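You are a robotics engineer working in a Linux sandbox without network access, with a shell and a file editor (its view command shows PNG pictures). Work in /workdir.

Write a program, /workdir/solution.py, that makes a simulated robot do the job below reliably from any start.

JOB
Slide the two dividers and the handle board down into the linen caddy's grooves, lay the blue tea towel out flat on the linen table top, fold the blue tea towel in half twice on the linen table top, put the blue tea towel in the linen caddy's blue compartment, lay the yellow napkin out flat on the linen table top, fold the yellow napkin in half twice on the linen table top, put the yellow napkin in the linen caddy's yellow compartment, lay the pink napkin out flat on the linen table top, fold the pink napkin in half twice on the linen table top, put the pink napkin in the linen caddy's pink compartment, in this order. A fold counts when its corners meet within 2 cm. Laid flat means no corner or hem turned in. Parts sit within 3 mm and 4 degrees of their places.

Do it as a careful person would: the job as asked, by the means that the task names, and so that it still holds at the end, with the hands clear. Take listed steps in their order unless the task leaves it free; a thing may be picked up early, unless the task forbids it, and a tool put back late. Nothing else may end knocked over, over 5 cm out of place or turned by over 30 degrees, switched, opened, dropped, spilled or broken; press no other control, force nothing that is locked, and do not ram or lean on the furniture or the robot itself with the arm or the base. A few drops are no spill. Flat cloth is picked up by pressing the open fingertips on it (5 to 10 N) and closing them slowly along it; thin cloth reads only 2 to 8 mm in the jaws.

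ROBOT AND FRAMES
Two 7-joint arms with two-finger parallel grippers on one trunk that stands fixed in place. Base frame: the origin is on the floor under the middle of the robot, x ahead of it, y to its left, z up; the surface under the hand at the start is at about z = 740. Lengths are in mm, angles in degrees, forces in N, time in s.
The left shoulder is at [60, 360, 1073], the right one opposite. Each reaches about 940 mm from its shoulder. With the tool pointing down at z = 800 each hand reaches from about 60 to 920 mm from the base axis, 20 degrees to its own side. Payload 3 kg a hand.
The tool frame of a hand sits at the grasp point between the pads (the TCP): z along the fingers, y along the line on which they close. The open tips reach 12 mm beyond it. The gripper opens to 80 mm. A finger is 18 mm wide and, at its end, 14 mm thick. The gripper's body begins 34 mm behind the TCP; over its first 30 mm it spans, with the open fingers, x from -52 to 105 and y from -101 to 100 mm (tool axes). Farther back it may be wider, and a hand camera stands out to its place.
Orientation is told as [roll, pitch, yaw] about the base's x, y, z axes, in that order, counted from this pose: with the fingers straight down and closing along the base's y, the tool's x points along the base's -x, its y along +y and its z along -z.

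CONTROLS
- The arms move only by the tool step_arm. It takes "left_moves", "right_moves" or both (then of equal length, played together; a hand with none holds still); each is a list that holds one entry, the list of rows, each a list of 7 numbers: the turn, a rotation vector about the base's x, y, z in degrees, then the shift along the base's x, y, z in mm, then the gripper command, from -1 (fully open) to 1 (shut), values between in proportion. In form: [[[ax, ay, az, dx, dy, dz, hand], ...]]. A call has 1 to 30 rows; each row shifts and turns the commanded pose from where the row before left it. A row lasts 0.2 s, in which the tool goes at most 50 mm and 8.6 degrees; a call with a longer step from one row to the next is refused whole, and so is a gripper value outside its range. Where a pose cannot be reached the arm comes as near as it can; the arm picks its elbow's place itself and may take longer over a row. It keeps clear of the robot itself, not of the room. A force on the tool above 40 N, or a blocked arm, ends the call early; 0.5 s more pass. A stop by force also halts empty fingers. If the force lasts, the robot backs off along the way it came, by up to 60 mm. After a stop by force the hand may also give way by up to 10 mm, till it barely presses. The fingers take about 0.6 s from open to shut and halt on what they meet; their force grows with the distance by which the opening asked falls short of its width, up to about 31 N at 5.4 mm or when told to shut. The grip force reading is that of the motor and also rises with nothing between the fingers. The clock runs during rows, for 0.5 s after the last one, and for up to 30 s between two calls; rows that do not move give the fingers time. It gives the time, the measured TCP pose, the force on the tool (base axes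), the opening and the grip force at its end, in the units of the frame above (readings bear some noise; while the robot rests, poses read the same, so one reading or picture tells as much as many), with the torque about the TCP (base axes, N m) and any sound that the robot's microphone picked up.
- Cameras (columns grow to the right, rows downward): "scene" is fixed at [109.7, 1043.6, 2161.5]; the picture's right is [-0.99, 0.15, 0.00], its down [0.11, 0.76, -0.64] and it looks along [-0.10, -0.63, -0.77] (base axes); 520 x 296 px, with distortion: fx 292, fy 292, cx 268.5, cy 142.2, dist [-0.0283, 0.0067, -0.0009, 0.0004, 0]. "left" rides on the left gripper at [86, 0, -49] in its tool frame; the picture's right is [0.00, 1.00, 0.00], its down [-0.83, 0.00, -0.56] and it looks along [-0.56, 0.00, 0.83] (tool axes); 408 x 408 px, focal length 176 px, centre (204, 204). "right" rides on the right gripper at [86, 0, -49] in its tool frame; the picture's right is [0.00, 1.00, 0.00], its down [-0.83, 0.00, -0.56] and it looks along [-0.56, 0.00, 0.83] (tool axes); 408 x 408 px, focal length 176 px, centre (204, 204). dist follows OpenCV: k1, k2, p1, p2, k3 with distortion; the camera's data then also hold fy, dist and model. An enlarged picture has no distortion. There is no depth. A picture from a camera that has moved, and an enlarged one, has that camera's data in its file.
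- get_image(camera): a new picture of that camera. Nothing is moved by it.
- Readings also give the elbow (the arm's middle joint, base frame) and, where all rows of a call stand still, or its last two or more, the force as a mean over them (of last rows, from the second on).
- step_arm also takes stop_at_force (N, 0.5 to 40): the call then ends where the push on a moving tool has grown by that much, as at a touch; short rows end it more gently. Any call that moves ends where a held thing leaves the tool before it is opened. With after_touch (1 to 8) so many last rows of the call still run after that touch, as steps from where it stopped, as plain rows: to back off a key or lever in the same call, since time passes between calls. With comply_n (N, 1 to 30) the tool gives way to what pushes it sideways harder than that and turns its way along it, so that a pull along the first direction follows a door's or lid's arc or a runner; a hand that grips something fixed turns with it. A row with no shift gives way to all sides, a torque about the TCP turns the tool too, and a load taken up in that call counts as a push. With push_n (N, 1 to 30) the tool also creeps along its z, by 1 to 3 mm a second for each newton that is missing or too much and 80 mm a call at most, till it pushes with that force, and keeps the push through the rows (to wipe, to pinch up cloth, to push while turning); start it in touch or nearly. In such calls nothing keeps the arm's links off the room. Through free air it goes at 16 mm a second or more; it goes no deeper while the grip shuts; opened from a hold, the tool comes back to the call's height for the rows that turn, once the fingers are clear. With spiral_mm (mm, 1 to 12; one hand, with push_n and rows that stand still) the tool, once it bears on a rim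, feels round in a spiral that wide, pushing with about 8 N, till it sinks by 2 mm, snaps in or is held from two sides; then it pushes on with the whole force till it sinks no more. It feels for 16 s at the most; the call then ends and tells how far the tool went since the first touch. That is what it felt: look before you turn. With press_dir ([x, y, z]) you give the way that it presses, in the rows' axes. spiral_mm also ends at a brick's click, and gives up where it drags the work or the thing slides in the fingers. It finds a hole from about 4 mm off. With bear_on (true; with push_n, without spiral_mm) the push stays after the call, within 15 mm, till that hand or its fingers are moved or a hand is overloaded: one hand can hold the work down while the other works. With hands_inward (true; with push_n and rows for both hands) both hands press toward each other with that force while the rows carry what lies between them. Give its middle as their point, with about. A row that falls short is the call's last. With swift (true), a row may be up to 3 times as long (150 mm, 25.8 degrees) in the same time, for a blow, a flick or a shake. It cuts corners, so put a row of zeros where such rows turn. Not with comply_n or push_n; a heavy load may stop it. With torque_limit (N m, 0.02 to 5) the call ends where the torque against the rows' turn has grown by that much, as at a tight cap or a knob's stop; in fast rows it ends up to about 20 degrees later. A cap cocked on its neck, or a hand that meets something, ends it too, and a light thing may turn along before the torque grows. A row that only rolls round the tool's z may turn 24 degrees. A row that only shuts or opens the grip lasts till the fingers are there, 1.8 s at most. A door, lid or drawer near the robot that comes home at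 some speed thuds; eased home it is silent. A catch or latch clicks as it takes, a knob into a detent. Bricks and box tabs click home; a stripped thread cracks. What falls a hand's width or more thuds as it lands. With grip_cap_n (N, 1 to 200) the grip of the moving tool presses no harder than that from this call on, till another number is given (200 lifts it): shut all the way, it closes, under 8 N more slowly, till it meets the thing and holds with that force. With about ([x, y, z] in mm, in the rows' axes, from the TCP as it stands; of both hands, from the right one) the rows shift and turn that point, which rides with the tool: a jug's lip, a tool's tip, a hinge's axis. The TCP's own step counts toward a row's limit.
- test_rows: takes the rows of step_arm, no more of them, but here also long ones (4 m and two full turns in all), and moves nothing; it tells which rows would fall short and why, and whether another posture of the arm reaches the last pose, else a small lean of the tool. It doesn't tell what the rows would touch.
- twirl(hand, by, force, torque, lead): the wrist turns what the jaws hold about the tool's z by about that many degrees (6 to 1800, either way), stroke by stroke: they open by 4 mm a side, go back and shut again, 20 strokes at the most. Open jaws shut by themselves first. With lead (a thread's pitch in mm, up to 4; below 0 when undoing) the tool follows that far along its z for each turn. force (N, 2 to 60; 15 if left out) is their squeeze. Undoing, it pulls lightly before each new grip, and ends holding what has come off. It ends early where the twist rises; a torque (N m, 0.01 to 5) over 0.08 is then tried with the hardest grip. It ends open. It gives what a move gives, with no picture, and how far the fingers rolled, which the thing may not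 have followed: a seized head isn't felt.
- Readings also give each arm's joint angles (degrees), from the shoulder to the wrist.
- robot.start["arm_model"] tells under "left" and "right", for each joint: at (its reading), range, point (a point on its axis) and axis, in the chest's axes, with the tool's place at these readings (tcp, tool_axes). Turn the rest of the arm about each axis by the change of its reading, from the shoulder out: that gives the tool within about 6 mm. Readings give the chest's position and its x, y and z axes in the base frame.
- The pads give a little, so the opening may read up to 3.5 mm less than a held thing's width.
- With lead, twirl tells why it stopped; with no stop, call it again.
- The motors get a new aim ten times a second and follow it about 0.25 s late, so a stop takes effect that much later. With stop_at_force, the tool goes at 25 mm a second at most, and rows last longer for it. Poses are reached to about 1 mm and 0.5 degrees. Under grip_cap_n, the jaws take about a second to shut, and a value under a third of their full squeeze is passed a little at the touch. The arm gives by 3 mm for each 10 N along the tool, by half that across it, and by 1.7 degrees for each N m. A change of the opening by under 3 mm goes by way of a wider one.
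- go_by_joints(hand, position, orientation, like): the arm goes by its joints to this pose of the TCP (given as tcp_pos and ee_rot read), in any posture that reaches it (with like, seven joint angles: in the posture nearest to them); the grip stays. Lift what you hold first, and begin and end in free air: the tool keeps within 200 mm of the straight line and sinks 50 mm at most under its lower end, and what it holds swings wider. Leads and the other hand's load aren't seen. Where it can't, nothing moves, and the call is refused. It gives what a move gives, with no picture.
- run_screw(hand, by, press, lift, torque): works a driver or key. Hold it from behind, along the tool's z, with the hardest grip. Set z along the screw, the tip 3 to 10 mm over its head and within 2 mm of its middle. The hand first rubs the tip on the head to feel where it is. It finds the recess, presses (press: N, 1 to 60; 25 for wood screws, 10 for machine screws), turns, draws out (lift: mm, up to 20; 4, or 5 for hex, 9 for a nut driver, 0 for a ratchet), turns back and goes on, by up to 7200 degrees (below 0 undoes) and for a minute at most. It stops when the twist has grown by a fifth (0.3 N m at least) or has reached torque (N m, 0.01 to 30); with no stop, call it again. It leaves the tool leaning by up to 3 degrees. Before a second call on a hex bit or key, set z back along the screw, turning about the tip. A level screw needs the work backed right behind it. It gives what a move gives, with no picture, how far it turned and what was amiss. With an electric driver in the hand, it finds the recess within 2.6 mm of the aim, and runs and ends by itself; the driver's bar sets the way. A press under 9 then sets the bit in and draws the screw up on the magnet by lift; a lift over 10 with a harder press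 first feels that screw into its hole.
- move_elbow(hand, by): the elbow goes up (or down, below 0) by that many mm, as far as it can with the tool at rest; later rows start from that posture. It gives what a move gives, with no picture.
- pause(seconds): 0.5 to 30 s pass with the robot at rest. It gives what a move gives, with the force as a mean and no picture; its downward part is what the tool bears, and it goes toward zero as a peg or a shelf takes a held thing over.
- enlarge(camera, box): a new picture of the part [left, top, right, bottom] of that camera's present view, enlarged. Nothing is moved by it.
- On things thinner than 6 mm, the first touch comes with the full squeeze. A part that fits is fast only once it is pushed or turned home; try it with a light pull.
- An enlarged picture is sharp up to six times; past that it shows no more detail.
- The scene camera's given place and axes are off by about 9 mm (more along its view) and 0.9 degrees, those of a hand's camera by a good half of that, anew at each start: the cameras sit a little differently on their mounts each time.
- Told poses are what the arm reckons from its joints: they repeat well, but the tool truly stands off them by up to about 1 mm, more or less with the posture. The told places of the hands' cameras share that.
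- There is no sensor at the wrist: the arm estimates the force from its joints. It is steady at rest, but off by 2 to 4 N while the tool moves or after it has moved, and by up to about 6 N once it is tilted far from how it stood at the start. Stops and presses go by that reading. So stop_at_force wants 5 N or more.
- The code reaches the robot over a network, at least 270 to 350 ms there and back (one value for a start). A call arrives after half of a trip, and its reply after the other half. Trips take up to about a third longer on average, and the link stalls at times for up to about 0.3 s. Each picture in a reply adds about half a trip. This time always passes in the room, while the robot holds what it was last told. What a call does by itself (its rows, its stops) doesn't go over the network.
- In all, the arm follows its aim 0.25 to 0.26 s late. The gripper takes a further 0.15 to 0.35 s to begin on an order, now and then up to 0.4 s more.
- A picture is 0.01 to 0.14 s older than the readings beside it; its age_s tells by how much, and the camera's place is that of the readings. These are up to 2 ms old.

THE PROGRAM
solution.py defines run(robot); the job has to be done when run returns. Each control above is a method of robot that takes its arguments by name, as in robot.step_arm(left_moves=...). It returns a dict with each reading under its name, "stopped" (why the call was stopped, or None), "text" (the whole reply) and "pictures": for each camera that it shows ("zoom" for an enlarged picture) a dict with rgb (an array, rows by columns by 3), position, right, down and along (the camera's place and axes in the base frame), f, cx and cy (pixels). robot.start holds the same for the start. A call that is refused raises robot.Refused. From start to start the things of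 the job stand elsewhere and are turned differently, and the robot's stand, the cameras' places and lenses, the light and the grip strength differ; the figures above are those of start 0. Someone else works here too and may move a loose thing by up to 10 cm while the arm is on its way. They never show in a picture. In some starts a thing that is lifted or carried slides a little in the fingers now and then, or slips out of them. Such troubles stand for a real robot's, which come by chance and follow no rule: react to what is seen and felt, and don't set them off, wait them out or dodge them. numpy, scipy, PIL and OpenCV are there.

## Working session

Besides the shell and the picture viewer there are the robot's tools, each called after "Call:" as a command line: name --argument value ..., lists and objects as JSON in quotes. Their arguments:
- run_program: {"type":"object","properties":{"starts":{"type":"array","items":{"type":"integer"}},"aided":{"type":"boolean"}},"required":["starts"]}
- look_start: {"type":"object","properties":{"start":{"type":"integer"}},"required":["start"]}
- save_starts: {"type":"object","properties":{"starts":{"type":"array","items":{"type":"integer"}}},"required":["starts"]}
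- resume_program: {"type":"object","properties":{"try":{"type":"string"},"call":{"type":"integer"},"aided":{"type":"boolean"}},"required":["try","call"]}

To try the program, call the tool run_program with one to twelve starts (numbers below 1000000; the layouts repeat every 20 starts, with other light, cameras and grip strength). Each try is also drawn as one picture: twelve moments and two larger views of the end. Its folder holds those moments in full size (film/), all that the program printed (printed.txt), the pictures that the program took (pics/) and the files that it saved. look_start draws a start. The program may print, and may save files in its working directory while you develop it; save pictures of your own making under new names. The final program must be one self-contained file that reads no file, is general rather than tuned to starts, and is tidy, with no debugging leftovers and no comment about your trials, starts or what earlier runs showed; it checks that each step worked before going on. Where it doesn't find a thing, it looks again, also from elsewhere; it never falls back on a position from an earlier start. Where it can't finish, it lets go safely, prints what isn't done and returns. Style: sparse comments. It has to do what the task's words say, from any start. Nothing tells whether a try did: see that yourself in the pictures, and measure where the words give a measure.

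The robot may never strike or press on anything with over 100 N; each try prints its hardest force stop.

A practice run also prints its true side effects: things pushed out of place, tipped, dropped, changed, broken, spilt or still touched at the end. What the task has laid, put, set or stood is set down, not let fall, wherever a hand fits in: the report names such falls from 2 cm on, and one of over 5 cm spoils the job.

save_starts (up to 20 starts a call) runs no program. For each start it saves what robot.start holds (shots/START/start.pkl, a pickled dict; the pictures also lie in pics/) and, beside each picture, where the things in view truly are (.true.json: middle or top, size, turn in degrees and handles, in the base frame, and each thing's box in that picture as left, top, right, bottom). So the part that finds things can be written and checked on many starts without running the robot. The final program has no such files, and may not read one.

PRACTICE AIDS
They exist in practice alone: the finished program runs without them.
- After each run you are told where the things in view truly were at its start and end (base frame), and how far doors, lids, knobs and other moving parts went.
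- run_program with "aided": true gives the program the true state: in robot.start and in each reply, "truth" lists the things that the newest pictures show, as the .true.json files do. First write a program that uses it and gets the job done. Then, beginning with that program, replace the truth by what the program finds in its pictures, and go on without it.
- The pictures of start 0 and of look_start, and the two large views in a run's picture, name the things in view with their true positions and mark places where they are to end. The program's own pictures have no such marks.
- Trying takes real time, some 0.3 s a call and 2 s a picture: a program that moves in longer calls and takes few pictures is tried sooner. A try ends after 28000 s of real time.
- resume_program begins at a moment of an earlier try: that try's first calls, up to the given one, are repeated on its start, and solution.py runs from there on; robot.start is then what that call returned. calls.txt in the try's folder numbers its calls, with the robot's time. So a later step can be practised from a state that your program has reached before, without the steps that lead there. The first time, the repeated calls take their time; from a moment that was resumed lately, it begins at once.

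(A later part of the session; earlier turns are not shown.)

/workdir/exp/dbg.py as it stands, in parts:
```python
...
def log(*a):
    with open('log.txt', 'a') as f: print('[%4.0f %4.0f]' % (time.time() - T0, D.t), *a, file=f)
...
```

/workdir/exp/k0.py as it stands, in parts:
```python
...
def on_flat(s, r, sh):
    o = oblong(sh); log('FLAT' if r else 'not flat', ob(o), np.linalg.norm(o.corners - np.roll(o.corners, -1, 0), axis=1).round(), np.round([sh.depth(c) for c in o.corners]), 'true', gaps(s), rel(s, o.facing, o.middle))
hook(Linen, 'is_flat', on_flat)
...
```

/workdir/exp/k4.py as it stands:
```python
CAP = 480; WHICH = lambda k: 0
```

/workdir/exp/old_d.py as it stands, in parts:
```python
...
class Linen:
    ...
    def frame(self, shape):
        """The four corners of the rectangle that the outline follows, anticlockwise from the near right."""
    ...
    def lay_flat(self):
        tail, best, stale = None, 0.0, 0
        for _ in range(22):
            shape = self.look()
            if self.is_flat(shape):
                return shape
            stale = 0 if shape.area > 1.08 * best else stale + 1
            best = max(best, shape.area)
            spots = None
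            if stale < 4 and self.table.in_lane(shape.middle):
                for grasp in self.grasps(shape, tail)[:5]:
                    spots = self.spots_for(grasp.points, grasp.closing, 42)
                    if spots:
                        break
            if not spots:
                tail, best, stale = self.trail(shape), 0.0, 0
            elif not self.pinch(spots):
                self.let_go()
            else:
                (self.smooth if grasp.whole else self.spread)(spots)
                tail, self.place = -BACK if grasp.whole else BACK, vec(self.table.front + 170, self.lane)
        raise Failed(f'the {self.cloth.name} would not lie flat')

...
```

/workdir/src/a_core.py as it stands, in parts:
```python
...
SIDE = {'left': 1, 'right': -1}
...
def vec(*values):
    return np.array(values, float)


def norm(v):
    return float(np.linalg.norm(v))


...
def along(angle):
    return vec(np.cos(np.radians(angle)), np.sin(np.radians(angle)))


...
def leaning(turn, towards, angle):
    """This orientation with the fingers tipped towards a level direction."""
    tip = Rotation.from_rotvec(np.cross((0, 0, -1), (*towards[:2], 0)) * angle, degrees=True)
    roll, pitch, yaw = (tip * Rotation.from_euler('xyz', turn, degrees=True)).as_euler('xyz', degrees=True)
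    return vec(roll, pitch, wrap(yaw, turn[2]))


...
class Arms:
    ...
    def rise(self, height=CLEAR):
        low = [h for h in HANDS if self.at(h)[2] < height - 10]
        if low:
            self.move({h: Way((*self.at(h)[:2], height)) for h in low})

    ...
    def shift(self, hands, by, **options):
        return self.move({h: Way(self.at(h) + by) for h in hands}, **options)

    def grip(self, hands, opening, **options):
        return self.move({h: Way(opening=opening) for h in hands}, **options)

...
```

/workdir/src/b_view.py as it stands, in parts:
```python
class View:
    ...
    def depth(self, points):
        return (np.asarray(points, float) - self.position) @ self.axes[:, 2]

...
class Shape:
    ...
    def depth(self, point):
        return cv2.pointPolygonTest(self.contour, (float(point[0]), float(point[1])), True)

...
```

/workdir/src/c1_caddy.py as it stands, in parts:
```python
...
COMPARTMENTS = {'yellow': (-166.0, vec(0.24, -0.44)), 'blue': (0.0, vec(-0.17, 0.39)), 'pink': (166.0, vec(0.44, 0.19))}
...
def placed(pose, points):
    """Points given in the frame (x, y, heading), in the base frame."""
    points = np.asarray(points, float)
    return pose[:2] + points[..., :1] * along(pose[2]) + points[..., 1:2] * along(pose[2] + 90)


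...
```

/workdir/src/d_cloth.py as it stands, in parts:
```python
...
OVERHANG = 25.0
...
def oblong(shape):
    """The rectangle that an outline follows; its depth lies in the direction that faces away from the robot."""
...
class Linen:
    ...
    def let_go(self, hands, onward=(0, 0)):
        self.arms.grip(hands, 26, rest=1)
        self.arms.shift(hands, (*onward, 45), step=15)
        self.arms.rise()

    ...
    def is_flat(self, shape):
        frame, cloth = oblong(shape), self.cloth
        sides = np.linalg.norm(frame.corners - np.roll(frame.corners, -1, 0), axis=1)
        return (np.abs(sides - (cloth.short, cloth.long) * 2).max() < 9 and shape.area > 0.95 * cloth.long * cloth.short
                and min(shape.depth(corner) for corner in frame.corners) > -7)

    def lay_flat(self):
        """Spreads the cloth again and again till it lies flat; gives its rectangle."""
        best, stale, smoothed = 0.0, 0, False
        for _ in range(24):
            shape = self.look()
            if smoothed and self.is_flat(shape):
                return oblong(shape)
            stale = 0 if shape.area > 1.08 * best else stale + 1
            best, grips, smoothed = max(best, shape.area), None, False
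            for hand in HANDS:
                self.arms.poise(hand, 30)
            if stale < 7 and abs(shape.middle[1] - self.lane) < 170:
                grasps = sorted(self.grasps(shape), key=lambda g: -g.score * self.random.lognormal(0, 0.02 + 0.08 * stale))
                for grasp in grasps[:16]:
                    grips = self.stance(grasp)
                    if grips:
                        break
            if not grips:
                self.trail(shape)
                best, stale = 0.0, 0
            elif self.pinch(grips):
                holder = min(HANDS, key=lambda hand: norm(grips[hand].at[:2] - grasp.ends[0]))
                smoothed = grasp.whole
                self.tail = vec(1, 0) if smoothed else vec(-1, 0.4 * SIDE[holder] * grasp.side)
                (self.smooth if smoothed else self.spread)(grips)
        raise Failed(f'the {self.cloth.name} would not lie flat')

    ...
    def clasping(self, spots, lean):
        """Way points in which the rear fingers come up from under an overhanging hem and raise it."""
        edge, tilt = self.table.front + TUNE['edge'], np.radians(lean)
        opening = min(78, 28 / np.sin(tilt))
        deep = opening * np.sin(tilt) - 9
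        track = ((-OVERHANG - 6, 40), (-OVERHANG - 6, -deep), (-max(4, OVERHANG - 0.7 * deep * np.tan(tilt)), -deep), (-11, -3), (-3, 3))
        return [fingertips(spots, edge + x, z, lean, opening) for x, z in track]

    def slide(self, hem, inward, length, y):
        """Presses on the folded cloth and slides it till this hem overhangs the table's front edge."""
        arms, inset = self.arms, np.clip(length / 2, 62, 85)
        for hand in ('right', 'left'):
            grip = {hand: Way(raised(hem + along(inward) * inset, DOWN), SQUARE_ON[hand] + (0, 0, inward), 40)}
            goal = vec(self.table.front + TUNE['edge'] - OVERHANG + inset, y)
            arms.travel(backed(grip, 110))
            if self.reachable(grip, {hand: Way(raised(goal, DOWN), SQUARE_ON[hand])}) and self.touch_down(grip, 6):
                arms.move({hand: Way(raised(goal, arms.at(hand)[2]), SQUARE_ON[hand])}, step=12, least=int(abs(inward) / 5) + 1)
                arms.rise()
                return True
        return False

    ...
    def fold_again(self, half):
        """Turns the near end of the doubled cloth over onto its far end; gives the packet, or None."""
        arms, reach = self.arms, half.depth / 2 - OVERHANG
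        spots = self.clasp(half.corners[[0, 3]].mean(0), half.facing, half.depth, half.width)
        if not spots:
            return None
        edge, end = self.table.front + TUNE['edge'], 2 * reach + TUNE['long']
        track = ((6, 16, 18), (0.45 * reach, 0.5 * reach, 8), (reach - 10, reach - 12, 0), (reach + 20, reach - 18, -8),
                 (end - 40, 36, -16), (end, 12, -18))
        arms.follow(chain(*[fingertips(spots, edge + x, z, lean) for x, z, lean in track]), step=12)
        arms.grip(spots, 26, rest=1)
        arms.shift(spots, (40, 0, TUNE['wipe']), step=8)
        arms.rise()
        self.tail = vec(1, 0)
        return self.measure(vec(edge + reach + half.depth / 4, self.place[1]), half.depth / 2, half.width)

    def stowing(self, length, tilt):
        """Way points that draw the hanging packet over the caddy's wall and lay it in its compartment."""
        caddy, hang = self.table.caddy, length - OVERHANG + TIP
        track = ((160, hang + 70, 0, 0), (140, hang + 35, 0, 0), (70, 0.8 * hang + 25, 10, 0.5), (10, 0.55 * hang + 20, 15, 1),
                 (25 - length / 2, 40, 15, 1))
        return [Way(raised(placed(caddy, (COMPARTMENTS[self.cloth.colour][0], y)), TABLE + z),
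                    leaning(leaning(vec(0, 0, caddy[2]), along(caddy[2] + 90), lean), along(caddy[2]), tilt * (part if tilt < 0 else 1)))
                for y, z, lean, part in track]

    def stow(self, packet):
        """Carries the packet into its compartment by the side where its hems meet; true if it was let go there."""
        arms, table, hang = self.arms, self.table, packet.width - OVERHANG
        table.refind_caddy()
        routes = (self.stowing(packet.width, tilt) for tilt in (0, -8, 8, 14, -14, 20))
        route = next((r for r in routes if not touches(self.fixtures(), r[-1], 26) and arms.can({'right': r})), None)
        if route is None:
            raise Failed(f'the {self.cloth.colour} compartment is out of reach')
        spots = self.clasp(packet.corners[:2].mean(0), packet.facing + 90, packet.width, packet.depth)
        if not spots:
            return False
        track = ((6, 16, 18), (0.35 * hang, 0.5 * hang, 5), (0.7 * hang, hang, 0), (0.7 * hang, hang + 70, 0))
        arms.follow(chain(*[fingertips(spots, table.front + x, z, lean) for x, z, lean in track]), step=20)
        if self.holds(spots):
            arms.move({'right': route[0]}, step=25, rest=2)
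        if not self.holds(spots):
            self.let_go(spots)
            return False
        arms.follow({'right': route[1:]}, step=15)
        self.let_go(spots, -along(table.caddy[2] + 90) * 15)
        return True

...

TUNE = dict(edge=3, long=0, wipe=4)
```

View /workdir/view/a.png

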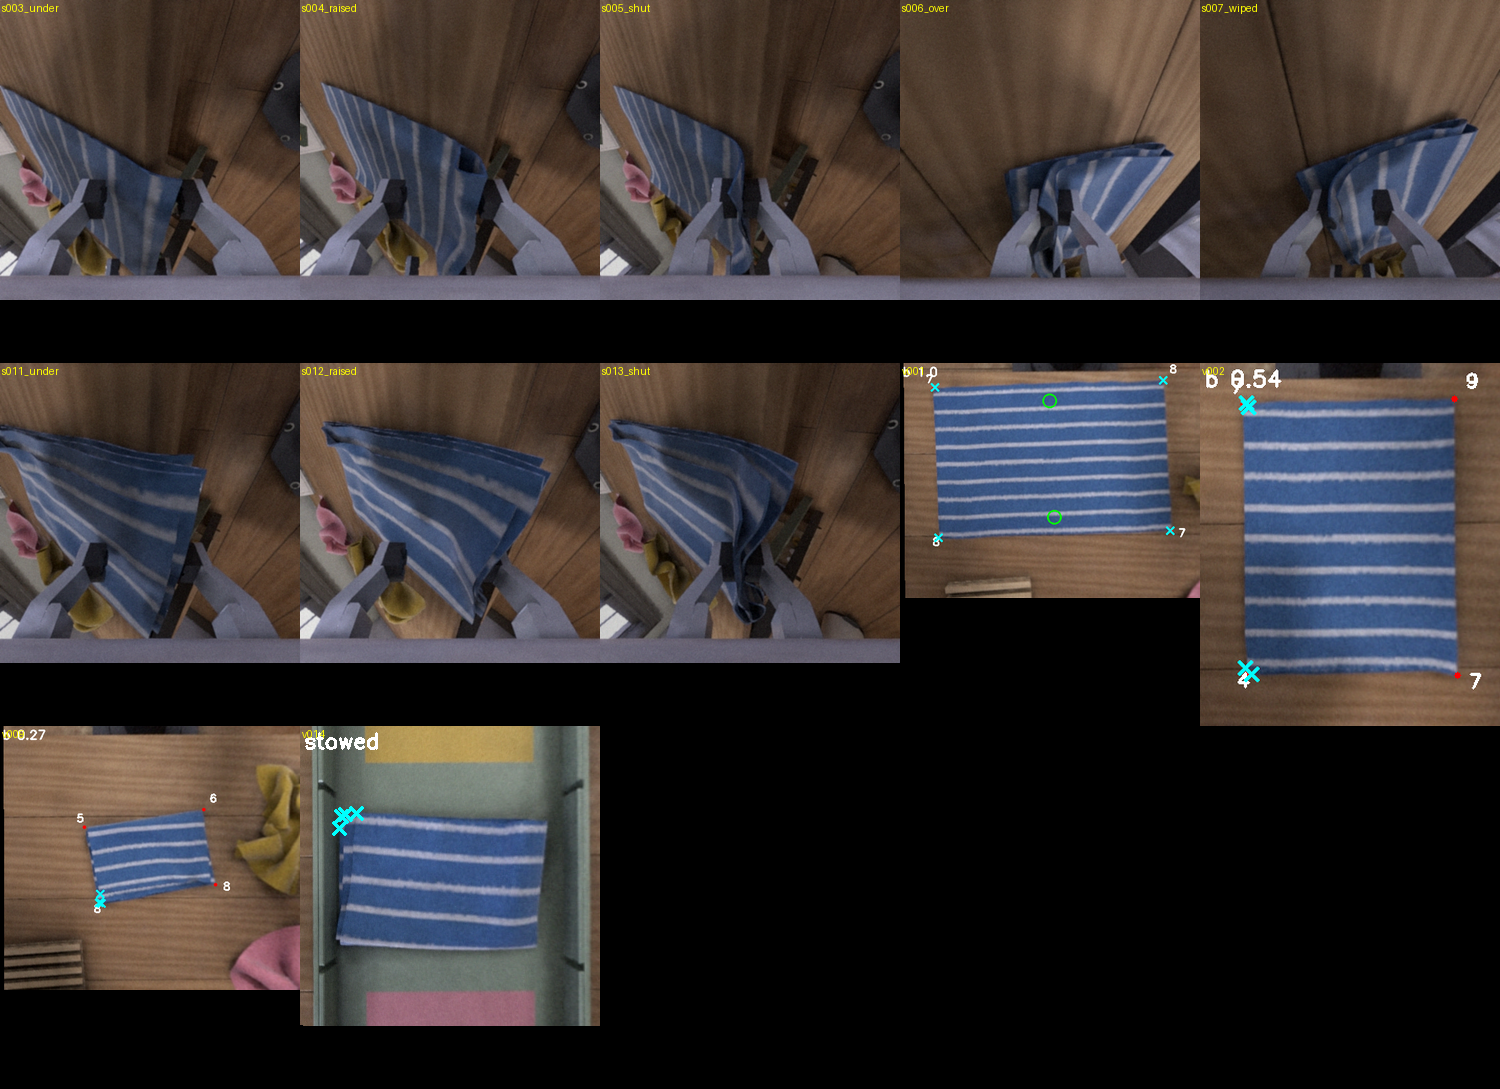

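```bash
cd /workdir
python3 - <<'E'
s = open('src/d_cloth.py').read()
def rep(a, b):
    global s
    assert a in s, a
    s = s.replace(a, b)
rep("opening = min(78, 28 / np.sin(tilt))\n        deep = opening * np.sin(tilt) - 9", "opening = min(78, 35 / np.sin(tilt))\n        deep = opening * np.sin(tilt) - 7")
rep("TUNE['edge'] - OVERHANG + inset, y)", "TUNE['edge'] - OVERHANG - 3 + inset, y)")
rep("""        arms.grip(spots, 26, rest=1)
        arms.shift(spots, (40, 0, TUNE['wipe']), step=8)
        arms.rise()
""", """        self.let_go(spots, (15, 0))
""")
rep("placed(caddy, (COMPARTMENTS[self.cloth.colour][0], y))", "placed(caddy, (COMPARTMENTS[self.cloth.colour][0], -y))")
rep("leaning(leaning(vec(0, 0, caddy[2]), along(caddy[2] + 90), lean)", "leaning(leaning(vec(0, 0, caddy[2]), along(caddy[2] - 90), lean)")
rep("self.let_go(spots, -along(table.caddy[2] + 90) * 15)", "self.let_go(spots, along(table.caddy[2] + 90) * 15)")
rep("TUNE = dict(edge=3, long=0, wipe=4)", "TUNE = dict(edge=4, long=8)")
rep("""        best, stale, smoothed = 0.0, 0, False
""", """        best, stale = 0.0, 0
""")
rep("if smoothed and self.is_flat(shape):", "if self.is_flat(shape):")
rep("best, grips, smoothed = max(best, shape.area), None, False", "best, grips = max(best, shape.area), None")
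rep("""                smoothed = grasp.whole
                self.tail = vec(1, 0) if smoothed else vec(-1, 0.4 * SIDE[holder] * grasp.side)
                (self.smooth if smoothed else self.spread)(grips)""", """                self.tail = vec(1, 0) if grasp.whole else vec(-1, 0.4 * SIDE[holder] * grasp.side)
                (self.smooth if grasp.whole else self.spread)(grips)""")
rep("and min(shape.depth(corner) for corner in frame.corners) > -7)", "and min(shape.depth(corner) for corner in frame.corners) > -7\n                and abs(frame.facing) < 20 and norm(frame.middle - (self.table.front + 170, self.lane)) < 70)")
open('src/d_cloth.py', 'w').write(s)
k = open('exp/k0.py').read()
k = k.replace("    o = oblong(sh); log('FLAT'", "    if sh.area < .9 * s.cloth.long * s.cloth.short: return\n    o = oblong(sh); log('FLAT'")
open('exp/k0.py', 'w').write(k)
E
echo "CAP = 560; WHICH = lambda k: {9: 0, 10: 2, 1: 1, 4: 2, 13: 1, 5: 0, 2: 0, 0: 1, 15: 2, 11: 0, 7: 2, 3: 1}[k]" > exp/k4.py
sed -i 's/^def run(robot):\n    robot = Spy(robot); D.cap = CAP/X/' exp/k3.py
tools/b.sh exp/k0.py exp/k3.py exp/k4.py; grep -n "LAY = " exp/dbg.py | cut -c1-600
```

```text
48:LAY = [[809.0, -18.0], [721.0, -40.0], [761.0, -163.0], [770.0, -61.0], [771.0, -183.0], [824.0, -4.0], [770.0, -195.0], [811.0, -50.0], [787.0, -100.0], [671.0, 31.0], [865.0, -122.0], [824.0, -167.0], [809.0, -129.0], [785.0, 75.0], [813.0, -46.0], [720.0, -61.0], [817.0, -20.0], [832.0, -146.0], [768.0, 90.0], [771.0, -191.0]]
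```

Call:
run_program --starts '[189,190,181,184,193,185,182,180,195,191,187,183]' --aided true

```text
start 189: the program ran to its end; ended at 582 s after 246 calls; force stops 2, the hardest at 40 N; side effects: ln end on the floor; ln divider0 on the floor; ln divider1 on the floor; picture: runs/059_start189/film.png
truly, at the start (base frame, mm): caddy handle board middle [671.0, 31.0, 780.0], turned -88.0 degrees; white divider middle [595.0, 29.0, 765.0], turned -88.0 degrees; white divider middle [633.0, 30.0, 765.0], turned -88.0 degrees; blue tea towel middle [450.0, 157.0, 756.0], its own corners [[415.0, 211.0, 741.0], [332.0, 119.0, 741.0], [528.0, 114.0, 741.0], [472.0, 283.0, 741.0]], 41% lying open; linen table top top [574.0, 139.0, 740.0], turned -90.0 degrees; linen caddy's blue compartment top [526.0, -245.0, 748.0], turned -90.0 degrees; yellow napkin middle [358.0, 530.0, 757.0], its own corners [[260.0, 586.0, 741.0], [296.0, 460.0, 741.0], [401.0, 467.0, 741.0], [465.0, 592.0, 746.0]], 32% lying open; linen caddy's yellow compartment top [360.0, -245.0, 748.0], turned -90.0 degrees; pink napkin middle [622.0, 498.0, 756.0], its own corners [[675.0, 606.0, 753.0], [643.0, 555.0, 741.0], [635.0, 372.0, 741.0], [567.0, 533.0, 741.0]], 29% lying open; linen caddy's pink compartment top [692.0, -245.0, 748.0], turned -90.0 degrees; slotted holder middle [633.0, 30.0, 748.0], turned -88.0 degrees; linen caddy middle [526.0, -245.0, 779.0], turned -90.0 degrees; caddy leaflet middle [818.0, 200.0, 873.0], turned -90.0 degrees
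truly, at the end (base frame, mm): caddy handle board middle [536.0, -541.0, 3.0], turned -101.0 degrees; white divider middle [377.0, -560.0, 3.0], turned -92.0 degrees; white divider middle [407.0, -579.0, 7.0], turned -92.0 degrees; blue tea towel middle [519.0, -238.0, 753.0], its own corners [[445.0, -150.0, 766.0], [451.0, -145.0, 751.0], [478.0, -144.0, 750.0], [477.0, -148.0, 749.0]], 29% lying open; linen table top top [574.0, 139.0, 740.0], turned -90.0 degrees; linen caddy's blue compartment top [526.0, -245.0, 748.0], turned -90.0 degrees; yellow napkin middle [358.0, 530.0, 757.0], its own corners [[260.0, 586.0, 741.0], [296.0, 460.0, 741.0], [401.0, 467.0, 741.0], [465.0, 592.0, 746.0]], 32% lying open; linen caddy's yellow compartment top [360.0, -245.0, 748.0], turned -90.0 degrees; pink napkin middle [622.0, 498.0, 755.0], its own corners [[676.0, 605.0, 754.0], [643.0, 555.0, 741.0], [626.0, 369.0, 741.0], [567.0, 533.0, 741.0]], 29% lying open; linen caddy's pink compartment top [692.0, -245.0, 748.0], turned -90.0 degrees; linen caddy middle [526.0, -245.0, 779.0], turned -90.0 degrees; slotted holder middle [635.0, 32.0, 748.0], turned -89.0 degrees

start 190: the program ran to its end; ended at 315 s after 119 calls; force stops 2, the hardest at 40 N; side effects: ln divider0 on the floor; ln divider1 on the floor; ln towel on the floor; ln napkin on the floor; ln napkin b on the floor; picture: runs/059_start190/film.png
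truly, at the start (base frame, mm): caddy handle board middle [865.0, -122.0, 780.0], turned -88.0 degrees; white divider middle [789.0, -124.0, 765.0], turned -88.0 degrees; white divider middle [827.0, -123.0, 765.0], turned -88.0 degrees; blue tea towel middle [650.0, 7.0, 756.0], its own corners [[615.0, 61.0, 741.0], [532.0, -31.0, 741.0], [728.0, -35.0, 741.0], [672.0, 133.0, 741.0]], 41% lying open; linen table top top [774.0, -11.0, 740.0], turned -90.0 degrees; linen caddy's blue compartment top [726.0, -395.0, 748.0], turned -90.0 degrees; yellow napkin middle [543.0, 402.0, 755.0], its own corners [[449.0, 478.0, 742.0], [440.0, 372.0, 741.0], [555.0, 316.0, 741.0], [667.0, 415.0, 746.0]], 36% lying open; linen caddy's yellow compartment top [560.0, -395.0, 748.0], turned -90.0 degrees; pink napkin middle [783.0, 343.0, 756.0], its own corners [[772.0, 457.0, 742.0], [792.0, 372.0, 741.0], [817.0, 223.0, 741.0], [707.0, 372.0, 741.0]], 36% lying open; linen caddy's pink compartment top [892.0, -395.0, 748.0], turned -90.0 degrees; linen caddy middle [726.0, -395.0, 779.0], turned -90.0 degrees; slotted holder middle [827.0, -123.0, 748.0], turned -88.0 degrees
truly, at the end (base frame, mm): caddy handle board middle [877.0, -123.0, 780.0], turned -89.0 degrees; white divider middle [377.0, -697.0, 3.0], turned -93.0 degrees; white divider middle [518.0, -710.0, 3.0], turned -111.0 degrees; blue tea towel middle [305.0, -720.0, 16.0], its own corners [[302.0, -761.0, 29.0], [341.0, -857.0, 1.0], [360.0, -692.0, 9.0], [216.0, -649.0, 13.0]], 30% lying open; linen table top top [774.0, -11.0, 740.0], turned -90.0 degrees; linen caddy's blue compartment top [726.0, -395.0, 748.0], turned -90.0 degrees; yellow napkin middle [298.0, 678.0, 14.0], its own corners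 [[342.0, 702.0, 1.0], [385.0, 714.0, 1.0], [232.0, 788.0, 1.0], [214.0, 708.0, 1.0]], 36% lying open; linen caddy's yellow compartment top [560.0, -395.0, 748.0], turned -90.0 degrees; pink napkin middle [420.0, -64.0, 8.0], its own corners [[372.0, -208.0, 1.0], [293.0, -21.0, 12.0], [466.0, 86.0, 3.0], [471.0, -109.0, 10.0]], 60% lying open; linen caddy's pink compartment top [892.0, -395.0, 748.0], turned -90.0 degrees

start 181: the program ran to its end; ended at 289 s after 125 calls; force stops 1, the hardest at 40 N; side effects: ln end on the floor; ln divider0 on the floor; ln divider1 on the floor; ln towel on the floor; ln napkin on the floor; picture: runs/059_start181/film.png
truly, at the start (base frame, mm): caddy handle board middle [721.0, -40.0, 780.0], turned -78.0 degrees; white divider middle [646.0, -56.0, 765.0], turned -78.0 degrees; white divider middle [684.0, -48.0, 765.0], turned -78.0 degrees; blue tea towel middle [499.0, 57.0, 756.0], its own corners [[465.0, 111.0, 741.0], [382.0, 19.0, 741.0], [577.0, 15.0, 741.0], [522.0, 183.0, 741.0]], 40% lying open; linen table top top [624.0, 39.0, 740.0], turned -90.0 degrees; linen caddy's blue compartment top [576.0, -345.0, 748.0], turned -90.0 degrees; yellow napkin middle [414.0, 425.0, 755.0], its own corners [[342.0, 514.0, 741.0], [320.0, 363.0, 741.0], [446.0, 358.0, 744.0], [522.0, 471.0, 743.0]], 36% lying open; linen caddy's yellow compartment top [410.0, -345.0, 748.0], turned -90.0 degrees; pink napkin middle [687.0, 335.0, 755.0], its own corners [[675.0, 449.0, 741.0], [702.0, 384.0, 741.0], [739.0, 240.0, 741.0], [637.0, 362.0, 741.0]], 31% lying open; linen caddy's pink compartment top [742.0, -345.0, 748.0], turned -90.0 degrees; slotted holder middle [684.0, -48.0, 748.0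], turned -78.0 degrees; linen caddy middle [576.0, -345.0, 779.0], turned -90.0 degrees; caddy leaflet middle [868.0, 100.0, 873.0], turned -90.0 degrees
truly, at the end (base frame, mm): caddy handle board middle [354.0, -651.0, 9.0], turned -93.0 degrees; white divider middle [355.0, -657.0, 3.0], turned -89.0 degrees; white divider middle [418.0, -650.0, 3.0], turned -90.0 degrees; blue tea towel middle [296.0, -689.0, 17.0], its own corners [[304.0, -788.0, 11.0], [362.0, -830.0, 1.0], [388.0, -675.0, 13.0], [187.0, -592.0, 1.0]], 39% lying open; linen table top top [624.0, 39.0, 740.0], turned -90.0 degrees; linen caddy's blue compartment top [576.0, -345.0, 748.0], turned -90.0 degrees; yellow napkin middle [220.0, -4.0, 31.0], its own corners [[210.0, 152.0, 4.0], [307.0, 2.0, 1.0], [227.0, -172.0, 4.0], [204.0, 4.0, 58.0]], 53% lying open; linen caddy's yellow compartment top [410.0, -345.0, 748.0], turned -90.0 degrees; pink napkin middle [687.0, 335.0, 755.0], its own corners [[675.0, 449.0, 741.0], [702.0, 384.0, 741.0], [739.0, 240.0, 741.0], [637.0, 362.0, 741.0]], 31% lying open; linen caddy's pink compartment top [742.0, -345.0, 748.0], turned -90.0 degrees; linen caddy middle [576.0, -345.0, 779.0], turned -90.0 degrees; caddy leaflet middle [868.0, 100.0, 873.0], turned -90.0 degrees

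start 184: the program ran to its end; ended at 607 s after 259 calls; force stops 0; side effects: ln end on the floor; ln divider0 on the floor; ln divider1 on the floor; picture: runs/059_start184/film.png
truly, at the start (base frame, mm): caddy handle board middle [771.0, -183.0, 780.0], turned -86.0 degrees; white divider middle [695.0, -189.0, 765.0], turned -86.0 degrees; white divider middle [733.0, -186.0, 765.0], turned -86.0 degrees; blue tea towel middle [549.0, -93.0, 756.0], its own corners [[515.0, -39.0, 741.0], [432.0, -131.0, 741.0], [628.0, -136.0, 741.0], [572.0, 33.0, 741.0]], 41% lying open; linen table top top [674.0, -111.0, 740.0], turned -90.0 degrees; linen caddy's blue compartment top [626.0, -495.0, 748.0], turned -90.0 degrees; yellow napkin middle [477.0, 221.0, 757.0], its own corners [[418.0, 307.0, 741.0], [379.0, 180.0, 741.0], [504.0, 147.0, 741.0], [598.0, 246.0, 741.0]], 31% lying open; linen caddy's yellow compartment top [460.0, -495.0, 748.0], turned -90.0 degrees; pink napkin middle [741.0, 259.0, 757.0], its own corners [[762.0, 384.0, 769.0], [744.0, 314.0, 741.0], [786.0, 149.0, 741.0], [654.0, 245.0, 741.0]], 32% lying open; linen caddy's pink compartment top [792.0, -495.0, 748.0], turned -90.0 degrees; slotted holder middle [733.0, -186.0, 748.0], turned -86.0 degrees
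truly, at the end (base frame, mm): caddy handle board middle [483.0, -793.0, 3.0], turned -88.0 degrees; white divider middle [362.0, -823.0, 3.0], turned -95.0 degrees; white divider middle [352.0, -818.0, 9.0], turned -117.0 degrees; blue tea towel middle [530.0, -27.0, 750.0], its own corners [[666.0, -96.0, 741.0], [560.0, -55.0, 759.0], [543.0, -2.0, 781.0], [506.0, -22.0, 746.0]], 30% lying open; linen table top top [674.0, -111.0, 740.0], turned -90.0 degrees; linen caddy's blue compartment top [626.0, -495.0, 748.0], turned -90.0 degrees; yellow napkin middle [578.0, -189.0, 753.0], its own corners [[482.0, -141.0, 741.0], [561.0, -162.0, 756.0], [525.0, -182.0, 761.0], [527.0, -256.0, 741.0]], 29% lying open; linen caddy's yellow compartment top [460.0, -495.0, 748.0], turned -90.0 degrees; pink napkin middle [521.0, 31.0, 751.0], its own corners [[553.0, -22.0, 767.0], [573.0, -48.0, 763.0], [588.0, -29.0, 751.0], [570.0, -17.0, 744.0]], 29% lying open; linen caddy's pink compartment top [792.0, -495.0, 748.0], turned -90.0 degrees; slotted holder middle [733.0, -185.0, 748.0], turned -86.0 degrees

start 193: the program ran to its end; ended at 563 s after 239 calls; force stops 0; side effects: ln divider0 on the floor; ln divider1 on the floor; ln towel on the floor; picture: runs/059_start193/film.png
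truly, at the start (base frame, mm): caddy handle board middle [785.0, 74.0, 780.0], turned -90.0 degrees; white divider middle [709.0, 74.0, 765.0], turned -90.0 degrees; white divider middle [747.0, 74.0, 765.0], turned -90.0 degrees; blue tea towel middle [550.0, 156.0, 756.0], its own corners [[515.0, 211.0, 741.0], [432.0, 119.0, 741.0], [628.0, 114.0, 741.0], [572.0, 283.0, 741.0]], 41% lying open; linen table top top [674.0, 139.0, 740.0], turned -90.0 degrees; linen caddy's blue compartment top [626.0, -245.0, 748.0], turned -90.0 degrees; yellow napkin middle [474.0, 441.0, 760.0], its own corners [[392.0, 515.0, 744.0], [398.0, 393.0, 741.0], [482.0, 357.0, 741.0], [597.0, 485.0, 743.0]], 33% lying open; linen caddy's yellow compartment top [460.0, -245.0, 748.0], turned -90.0 degrees; pink napkin middle [727.0, 468.0, 753.0], its own corners [[732.0, 581.0, 741.0], [745.0, 518.0, 741.0], [721.0, 311.0, 741.0], [661.0, 522.0, 741.0]], 43% lying open; linen caddy's pink compartment top [792.0, -245.0, 748.0], turned -90.0 degrees
truly, at the end (base frame, mm): caddy handle board middle [785.0, 73.0, 780.0], turned -90.0 degrees; white divider middle [377.0, -549.0, 3.0], turned -87.0 degrees; white divider middle [364.0, -575.0, 15.0], turned -94.0 degrees; blue tea towel middle [311.0, -588.0, 19.0], its own corners [[313.0, -653.0, 1.0], [352.0, -636.0, 13.0], [360.0, -526.0, 21.0], [236.0, -446.0, 1.0]], 28% lying open; linen table top top [674.0, 139.0, 740.0], turned -90.0 degrees; linen caddy's blue compartment top [626.0, -245.0, 748.0], turned -90.0 degrees; yellow napkin middle [503.0, 78.0, 742.0], its own corners [[632.0, -46.0, 742.0], [587.0, 157.0, 749.0], [374.0, 204.0, 741.0], [377.0, -49.0, 742.0]], 96% lying open; linen caddy's yellow compartment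 top [460.0, -245.0, 748.0], turned -90.0 degrees; pink napkin middle [727.0, 468.0, 753.0], its own corners [[732.0, 581.0, 741.0], [745.0, 518.0, 741.0], [721.0, 311.0, 741.0], [661.0, 522.0, 741.0]], 43% lying open; linen caddy's pink compartment top [792.0, -245.0, 748.0], turned -90.0 degrees; linen caddy middle [626.0, -245.0, 779.0], turned -90.0 degrees

start 185: the program ran to its end; ended at 371 s after 153 calls; force stops 0; side effects: ln divider0 on the floor; ln divider1 on the floor; picture: runs/059_start185/film.png
truly, at the start (base frame, mm): caddy handle board middle [824.0, -4.0, 780.0], turned -82.0 degrees; white divider middle [749.0, -14.0, 765.0], turned -82.0 degrees; white divider middle [786.0, -9.0, 765.0], turned -82.0 degrees; blue tea towel middle [600.0, 107.0, 756.0], its own corners [[565.0, 161.0, 741.0], [482.0, 69.0, 741.0], [678.0, 65.0, 741.0], [622.0, 233.0, 741.0]], 41% lying open; linen table top top [724.0, 89.0, 740.0], turned -90.0 degrees; linen caddy's blue compartment top [676.0, -295.0, 748.0], turned -90.0 degrees; yellow napkin middle [511.0, 472.0, 757.0], its own corners [[441.0, 556.0, 744.0], [425.0, 431.0, 741.0], [553.0, 402.0, 741.0], [628.0, 495.0, 741.0]], 29% lying open; linen caddy's yellow compartment top [510.0, -295.0, 748.0], turned -90.0 degrees; pink napkin middle [764.0, 453.0, 756.0], its own corners [[762.0, 580.0, 741.0], [782.0, 491.0, 741.0], [805.0, 321.0, 741.0], [705.0, 458.0, 744.0]], 39% lying open; linen caddy's pink compartment top [842.0, -295.0, 748.0], turned -90.0 degrees; linen caddy middle [676.0, -295.0, 779.0], turned -90.0 degrees; slotted holder middle [786.0, -9.0, 748.0], turned -82.0 degrees
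truly, at the end (base frame, mm): caddy handle board middle [824.0, -4.0, 780.0], turned -82.0 degrees; white divider middle [364.0, -599.0, 3.0], turned -79.0 degrees; white divider middle [473.0, -576.0, 3.0], turned -79.0 degrees; blue tea towel middle [677.0, -284.0, 752.0], its own corners [[617.0, -196.0, 749.0], [617.0, -194.0, 750.0], [613.0, -189.0, 754.0], [618.0, -189.0, 756.0]], 27% lying open; linen table top top [724.0, 89.0, 740.0], turned -90.0 degrees; linen caddy's blue compartment top [676.0, -295.0, 748.0], turned -90.0 degrees; yellow napkin middle [511.0, 472.0, 757.0], its own corners [[441.0, 556.0, 744.0], [425.0, 431.0, 741.0], [553.0, 402.0, 741.0], [628.0, 495.0, 741.0]], 29% lying open; linen caddy's yellow compartment top [510.0, -295.0, 748.0], turned -90.0 degrees; pink napkin middle [764.0, 453.0, 756.0], its own corners [[762.0, 580.0, 741.0], [782.0, 491.0, 741.0], [805.0, 321.0, 741.0], [705.0, 458.0, 744.0]], 39% lying open; linen caddy's pink compartment top [842.0, -295.0, 748.0], turned -90.0 degrees; linen caddy middle [676.0, -295.0, 779.0], turned -90.0 degrees; slotted holder middle [791.0, -9.0, 748.0], turned -82.0 degrees

start 182: the program ran to its end; ended at 429 s after 173 calls; force stops 0; side effects: ln end on the floor; ln divider0 on the floor; ln divider1 on the floor; picture: runs/059_start182/film.png
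truly, at the start (base frame, mm): caddy handle board middle [761.0, -163.0, 780.0], turned -87.0 degrees; white divider middle [685.0, -167.0, 765.0], turned -87.0 degrees; white divider middle [723.0, -165.0, 765.0], turned -87.0 degrees; blue tea towel middle [550.0, -43.0, 756.0], its own corners [[515.0, 11.0, 741.0], [432.0, -81.0, 741.0], [628.0, -85.0, 741.0], [572.0, 83.0, 741.0]], 40% lying open; linen table top top [674.0, -61.0, 740.0], turned -90.0 degrees; linen caddy's blue compartment top [626.0, -445.0, 748.0], turned -90.0 degrees; yellow napkin middle [472.0, 366.0, 758.0], its own corners [[394.0, 448.0, 756.0], [367.0, 343.0, 741.0], [467.0, 282.0, 742.0], [596.0, 399.0, 744.0]], 34% lying open; linen caddy's yellow compartment top [460.0, -445.0, 748.0], turned -90.0 degrees; pink napkin middle [706.0, 339.0, 756.0], its own corners [[730.0, 448.0, 741.0], [712.0, 367.0, 742.0], [751.0, 246.0, 742.0], [647.0, 366.0, 741.0]], 29% lying open; linen caddy's pink compartment top [792.0, -445.0, 748.0], turned -90.0 degrees; linen caddy middle [626.0, -445.0, 779.0], turned -90.0 degrees; slotted holder middle [723.0, -165.0, 748.0], turned -87.0 degrees
truly, at the end (base frame, mm): caddy handle board middle [418.0, -757.0, 9.0], turned -81.0 degrees; white divider middle [381.0, -756.0, 3.0], turned -88.0 degrees; white divider middle [424.0, -750.0, 3.0], turned -88.0 degrees; blue tea towel middle [625.0, -435.0, 752.0], its own corners [[557.0, -340.0, 753.0], [556.0, -339.0, 749.0], [575.0, -341.0, 751.0], [577.0, -343.0, 749.0]], 29% lying open; linen table top top [674.0, -61.0, 740.0], turned -90.0 degrees; linen caddy's blue compartment top [626.0, -445.0, 748.0], turned -90.0 degrees; yellow napkin middle [472.0, 366.0, 758.0], its own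 corners [[394.0, 448.0, 756.0], [367.0, 343.0, 741.0], [467.0, 282.0, 742.0], [596.0, 399.0, 744.0]], 34% lying open; linen caddy's yellow compartment top [460.0, -445.0, 748.0], turned -90.0 degrees; pink napkin middle [706.0, 339.0, 756.0], its own corners [[730.0, 448.0, 741.0], [712.0, 367.0, 742.0], [751.0, 246.0, 742.0], [647.0, 366.0, 741.0]], 29% lying open; linen caddy's pink compartment top [792.0, -445.0, 748.0], turned -90.0 degrees; linen caddy middle [626.0, -445.0, 779.0], turned -90.0 degrees; slotted holder middle [723.0, -162.0, 748.0], turned -88.0 degrees

start 180: the program ran to its end; ended at 378 s after 154 calls; force stops 0; side effects: ln end on the floor; ln divider0 on the floor; ln divider1 on the floor; ln towel on the floor; picture: runs/059_start180/film.png
truly, at the start (base frame, mm): caddy handle board middle [809.0, -18.0, 780.0], turned -91.0 degrees; white divider middle [733.0, -16.0, 765.0], turned -91.0 degrees; white divider middle [771.0, -17.0, 765.0], turned -91.0 degrees; blue tea towel middle [599.0, 7.0, 757.0], its own corners [[565.0, 61.0, 741.0], [482.0, -31.0, 741.0], [678.0, -35.0, 741.0], [622.0, 133.0, 741.0]], 40% lying open; linen table top top [724.0, -11.0, 740.0], turned -90.0 degrees; linen caddy's blue compartment top [676.0, -395.0, 748.0], turned -90.0 degrees; yellow napkin middle [493.0, 292.0, 757.0], its own corners [[410.0, 374.0, 744.0], [403.0, 261.0, 741.0], [506.0, 206.0, 741.0], [608.0, 329.0, 744.0]], 34% lying open; linen caddy's yellow compartment top [510.0, -395.0, 748.0], turned -90.0 degrees; pink napkin middle [717.0, 392.0, 756.0], its own corners [[726.0, 502.0, 741.0], [744.0, 440.0, 741.0], [769.0, 370.0, 751.0], [646.0, 418.0, 741.0]], 29% lying open; linen caddy's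 pink compartment top [842.0, -395.0, 748.0], turned -90.0 degrees; linen caddy middle [676.0, -395.0, 779.0], turned -90.0 degrees; slotted holder middle [771.0, -17.0, 748.0], turned -91.0 degrees
truly, at the end (base frame, mm): caddy handle board middle [454.0, -712.0, 8.0], turned -97.0 degrees; white divider middle [374.0, -702.0, 3.0], turned -91.0 degrees; white divider middle [413.0, -697.0, 7.0], turned -86.0 degrees; blue tea towel middle [299.0, -753.0, 13.0], its own corners [[281.0, -883.0, 2.0], [390.0, -868.0, 1.0], [385.0, -729.0, 7.0], [177.0, -668.0, 1.0]], 39% lying open; linen table top top [724.0, -11.0, 740.0], turned -90.0 degrees; linen caddy's blue compartment top [676.0, -395.0, 748.0], turned -90.0 degrees; yellow napkin middle [514.0, -387.0, 751.0], its own corners [[474.0, -328.0, 749.0], [445.0, -325.0, 750.0], [442.0, -326.0, 749.0], [473.0, -326.0, 750.0]], 30% lying open; linen caddy's yellow compartment top [510.0, -395.0, 748.0], turned -90.0 degrees; pink napkin middle [717.0, 392.0, 756.0], its own corners [[726.0, 502.0, 741.0], [744.0, 440.0, 741.0], [769.0, 370.0, 751.0], [646.0, 418.0, 741.0]], 29% lying open; linen caddy's pink compartment top [842.0, -395.0, 748.0], turned -90.0 degrees; linen caddy middle [676.0, -395.0, 779.0], turned -90.0 degrees

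start 195: the program ran to its end; ended at 602 s after 251 calls; force stops 1, the hardest at 40 N; side effects: ln divider0 on the floor; ln divider1 on the floor; ln towel on the floor; picture: runs/059_start195/film.png
truly, at the start (base frame, mm): caddy handle board middle [720.0, -61.0, 780.0], turned -102.0 degrees; white divider middle [645.0, -46.0, 765.0], turned -102.0 degrees; white divider middle [683.0, -53.0, 765.0], turned -102.0 degrees; blue tea towel middle [500.0, 7.0, 756.0], its own corners [[465.0, 61.0, 741.0], [382.0, -31.0, 741.0], [578.0, -35.0, 741.0], [522.0, 133.0, 741.0]], 41% lying open; linen table top top [624.0, -11.0, 740.0], turned -90.0 degrees; linen caddy's blue compartment top [576.0, -395.0, 748.0], turned -90.0 degrees; yellow napkin middle [412.0, 362.0, 758.0], its own corners [[324.0, 442.0, 748.0], [313.0, 318.0, 741.0], [448.0, 287.0, 743.0], [525.0, 413.0, 742.0]], 33% lying open; linen caddy's yellow compartment top [410.0, -395.0, 748.0], turned -90.0 degrees; pink napkin middle [631.0, 362.0, 754.0], its own corners [[635.0, 485.0, 741.0], [650.0, 412.0, 741.0], [630.0, 211.0, 744.0], [554.0, 392.0, 741.0]], 41% lying open; linen caddy's pink compartment top [742.0, -395.0, 748.0], turned -90.0 degrees; linen caddy middle [576.0, -395.0, 779.0], turned -90.0 degrees; slotted holder middle [683.0, -53.0, 748.0], turned -102.0 degrees; caddy leaflet middle [868.0, 50.0, 873.0], turned -90.0 degrees
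truly, at the end (base frame, mm): caddy handle board middle [726.0, -58.0, 780.0], turned -102.0 degrees; white divider middle [371.0, -707.0, 3.0], turned -90.0 degrees; white divider middle [363.0, -685.0, 9.0], turned -78.0 degrees; blue tea towel middle [204.0, -720.0, 15.0], its own corners [[278.0, -763.0, 14.0], [290.0, -843.0, 1.0], [174.0, -654.0, 1.0], [172.0, -655.0, 5.0]], 30% lying open; linen table top top [624.0, -11.0, 740.0], turned -90.0 degrees; linen caddy's blue compartment top [576.0, -395.0, 748.0], turned -90.0 degrees; yellow napkin middle [264.0, 689.0, 759.0], its own corners [[255.0, 777.0, 741.0], [258.0, 705.0, 741.0], [261.0, 718.0, 741.0], [240.0, 650.0, 741.0]], 26% lying open; linen caddy's yellow compartment top [410.0, -395.0, 748.0], turned -90.0 degrees; pink napkin middle [454.0, -6.0, 741.0], its own corners [[327.0, -132.0, 743.0], [551.0, -105.0, 741.0], [580.0, 121.0, 741.0], [330.0, 114.0, 750.0]], 98% lying open; linen caddy's pink compartment top [742.0, -395.0, 748.0], turned -90.0 degrees

start 191: the program ran to its end; ended at 424 s after 171 calls; force stops 0; side effects: ln end on the floor; ln divider0 on the floor; ln divider1 on the floor; picture: runs/059_start191/film.png
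truly, at the start (base frame, mm): caddy handle board middle [824.0, -168.0, 780.0], turned -83.0 degrees; white divider middle [748.0, -177.0, 765.0], turned -83.0 degrees; white divider middle [786.0, -172.0, 765.0], turned -83.0 degrees; blue tea towel middle [600.0, -44.0, 756.0], its own corners [[565.0, 11.0, 741.0], [482.0, -81.0, 741.0], [678.0, -86.0, 741.0], [622.0, 83.0, 741.0]], 41% lying open; linen table top top [724.0, -61.0, 740.0], turned -90.0 degrees; linen caddy's blue compartment top [676.0, -445.0, 748.0], turned -90.0 degrees; yellow napkin middle [511.0, 347.0, 758.0], its own corners [[436.0, 432.0, 747.0], [405.0, 340.0, 741.0], [504.0, 261.0, 741.0], [631.0, 394.0, 745.0]], 38% lying open; linen caddy's yellow compartment top [510.0, -445.0, 748.0], turned -90.0 degrees; pink napkin middle [791.0, 322.0, 755.0], its own corners [[774.0, 420.0, 741.0], [798.0, 353.0, 741.0], [842.0, 283.0, 746.0], [744.0, 318.0, 741.0]], 27% lying open; linen caddy's pink compartment top [842.0, -445.0, 748.0], turned -90.0 degrees; slotted holder middle [786.0, -172.0, 748.0], turned -83.0 degrees; linen caddy middle [676.0, -445.0, 779.0], turned -90.0 degrees
truly, at the end (base frame, mm): caddy handle board middle [510.0, -732.0, 3.0], turned -87.0 degrees; white divider middle [354.0, -748.0, 3.0], turned -90.0 degrees; white divider middle [385.0, -749.0, 7.0], turned -89.0 degrees; blue tea towel middle [677.0, -432.0, 753.0], its own corners [[608.0, -339.0, 755.0], [612.0, -335.0, 750.0], [623.0, -342.0, 749.0], [637.0, -332.0, 749.0]], 27% lying open; linen table top top [724.0, -61.0, 740.0], turned -90.0 degrees; linen caddy's blue compartment top [676.0, -445.0, 748.0], turned -90.0 degrees; yellow napkin middle [511.0, 347.0, 758.0], its own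 corners [[436.0, 432.0, 747.0], [405.0, 340.0, 741.0], [504.0, 261.0, 741.0], [631.0, 394.0, 745.0]], 38% lying open; linen caddy's yellow compartment top [510.0, -445.0, 748.0], turned -90.0 degrees; pink napkin middle [791.0, 322.0, 755.0], its own corners [[774.0, 420.0, 741.0], [798.0, 353.0, 741.0], [842.0, 283.0, 746.0], [744.0, 318.0, 741.0]], 27% lying open; linen caddy's pink compartment top [842.0, -445.0, 748.0], turned -90.0 degrees; linen caddy middle [676.0, -445.0, 779.0], turned -90.0 degrees; slotted holder middle [787.0, -172.0, 748.0], turned -85.0 degrees

start 187: the program ran to its end; ended at 576 s after 232 calls; force stops 0; side effects: ln end on the floor; ln divider0 on the floor; ln divider1 on the floor; ln towel on the floor; ln napkin on the floor; picture: runs/059_start187/film.png
truly, at the start (base frame, mm): caddy handle board middle [811.0, -50.0, 780.0], turned -85.0 degrees; white divider middle [736.0, -57.0, 765.0], turned -85.0 degrees; white divider middle [773.0, -53.0, 765.0], turned -85.0 degrees; blue tea towel middle [599.0, 57.0, 756.0], its own corners [[565.0, 111.0, 741.0], [482.0, 19.0, 741.0], [678.0, 15.0, 741.0], [622.0, 183.0, 741.0]], 40% lying open; linen table top top [724.0, 39.0, 740.0], turned -90.0 degrees; linen caddy's blue compartment top [676.0, -345.0, 748.0], turned -90.0 degrees; yellow napkin middle [516.0, 427.0, 759.0], its own corners [[450.0, 518.0, 753.0], [411.0, 409.0, 741.0], [511.0, 349.0, 741.0], [641.0, 468.0, 750.0]], 36% lying open; linen caddy's yellow compartment top [510.0, -345.0, 748.0], turned -90.0 degrees; pink napkin middle [745.0, 423.0, 757.0], its own corners [[734.0, 524.0, 741.0], [755.0, 470.0, 741.0], [785.0, 394.0, 751.0], [671.0, 443.0, 741.0]], 30%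 lying open; linen caddy's pink compartment top [842.0, -345.0, 748.0], turned -90.0 degrees; linen caddy middle [676.0, -345.0, 779.0], turned -90.0 degrees; slotted holder middle [773.0, -53.0, 748.0], turned -85.0 degrees; caddy leaflet middle [971.0, 91.0, 873.0], turned -89.0 degrees
truly, at the end (base frame, mm): caddy handle board middle [357.0, -646.0, 9.0], turned -73.0 degrees; white divider middle [390.0, -651.0, 3.0], turned -89.0 degrees; white divider middle [445.0, -648.0, 6.0], turned -100.0 degrees; blue tea towel middle [265.0, -741.0, 10.0], its own corners [[196.0, -852.0, 3.0], [306.0, -877.0, 1.0], [239.0, -651.0, 1.0], [279.0, -658.0, 3.0]], 37% lying open; linen table top top [724.0, 39.0, 740.0], turned -90.0 degrees; linen caddy's blue compartment top [676.0, -345.0, 748.0], turned -90.0 degrees; yellow napkin middle [229.0, 706.0, 11.0], its own corners [[160.0, 695.0, 5.0], [227.0, 612.0, 1.0], [170.0, 673.0, 10.0], [133.0, 822.0, 1.0]], 37% lying open; linen caddy's yellow compartment top [510.0, -345.0, 748.0], turned -90.0 degrees; pink napkin middle [525.0, 43.0, 742.0], its own corners [[400.0, -13.0, 741.0], [650.0, -13.0, 748.0], [650.0, -15.0, 750.0], [400.0, -14.0, 741.0]], 51% lying open; linen caddy's pink compartment top [842.0, -345.0, 748.0], turned -90.0 degrees; slotted holder middle [772.0, -51.0, 748.0], turned -85.0 degrees; linen caddy middle [676.0, -345.0, 779.0], turned -90.0 degrees

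start 183: the program ran to its end; ended at 456 s after 190 calls; force stops 0; side effects: ln end on the floor; ln divider0 on the floor; ln divider1 on the floor; ln towel on the floor; picture: runs/059_start183/film.png
truly, at the start (base frame, mm): caddy handle board middle [770.0, -61.0, 780.0], turned -94.0 degrees; white divider middle [694.0, -56.0, 765.0], turned -94.0 degrees; white divider middle [732.0, -58.0, 765.0], turned -94.0 degrees; blue tea towel middle [550.0, 7.0, 756.0], its own corners [[515.0, 61.0, 741.0], [432.0, -31.0, 741.0], [628.0, -35.0, 741.0], [572.0, 133.0, 741.0]], 41% lying open; linen table top top [674.0, -11.0, 740.0], turned -90.0 degrees; linen caddy's blue compartment top [626.0, -395.0, 748.0], turned -90.0 degrees; yellow napkin middle [450.0, 342.0, 759.0], its own corners [[358.0, 393.0, 742.0], [382.0, 285.0, 741.0], [484.0, 239.0, 741.0], [574.0, 393.0, 742.0]], 36% lying open; linen caddy's yellow compartment top [460.0, -395.0, 748.0], turned -90.0 degrees; pink napkin middle [726.0, 360.0, 756.0], its own corners [[712.0, 459.0, 741.0], [735.0, 400.0, 741.0], [736.0, 332.0, 780.0], [658.0, 409.0, 741.0]], 30% lying open; linen caddy's pink compartment top [792.0, -395.0, 748.0], turned -90.0 degrees; linen caddy middle [626.0, -395.0, 779.0], turned -90.0 degrees; slotted holder middle [732.0, -58.0, 748.0], turned -94.0 degrees
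truly, at the end (base frame, mm): caddy handle board middle [559.0, -725.0, 3.0], turned -68.0 degrees; white divider middle [337.0, -724.0, 5.0], turned -86.0 degrees; white divider middle [396.0, -702.0, 4.0], turned -91.0 degrees; blue tea towel middle [317.0, -733.0, 27.0], its own corners [[336.0, -797.0, 9.0], [365.0, -810.0, 1.0], [392.0, -703.0, 8.0], [326.0, -596.0, 6.0]], 22% lying open; linen table top top [674.0, -11.0, 740.0], turned -90.0 degrees; linen caddy's blue compartment top [626.0, -395.0, 748.0], turned -90.0 degrees; yellow napkin middle [461.0, -386.0, 751.0], its own corners [[413.0, -325.0, 751.0], [415.0, -325.0, 750.0], [395.0, -327.0, 758.0], [395.0, -327.0, 749.0]], 27% lying open; linen caddy's yellow compartment top [460.0, -395.0, 748.0], turned -90.0 degrees; pink napkin middle [726.0, 360.0, 756.0], its own corners [[712.0, 459.0, 741.0], [735.0, 400.0, 741.0], [736.0, 332.0, 780.0], [658.0, 409.0, 741.0]], 30% lying open; linen caddy's pink compartment top [792.0, -395.0, 748.0], turned -90.0 degrees; linen caddy middle [626.0, -395.0, 779.0], turned -90.0 degrees
```

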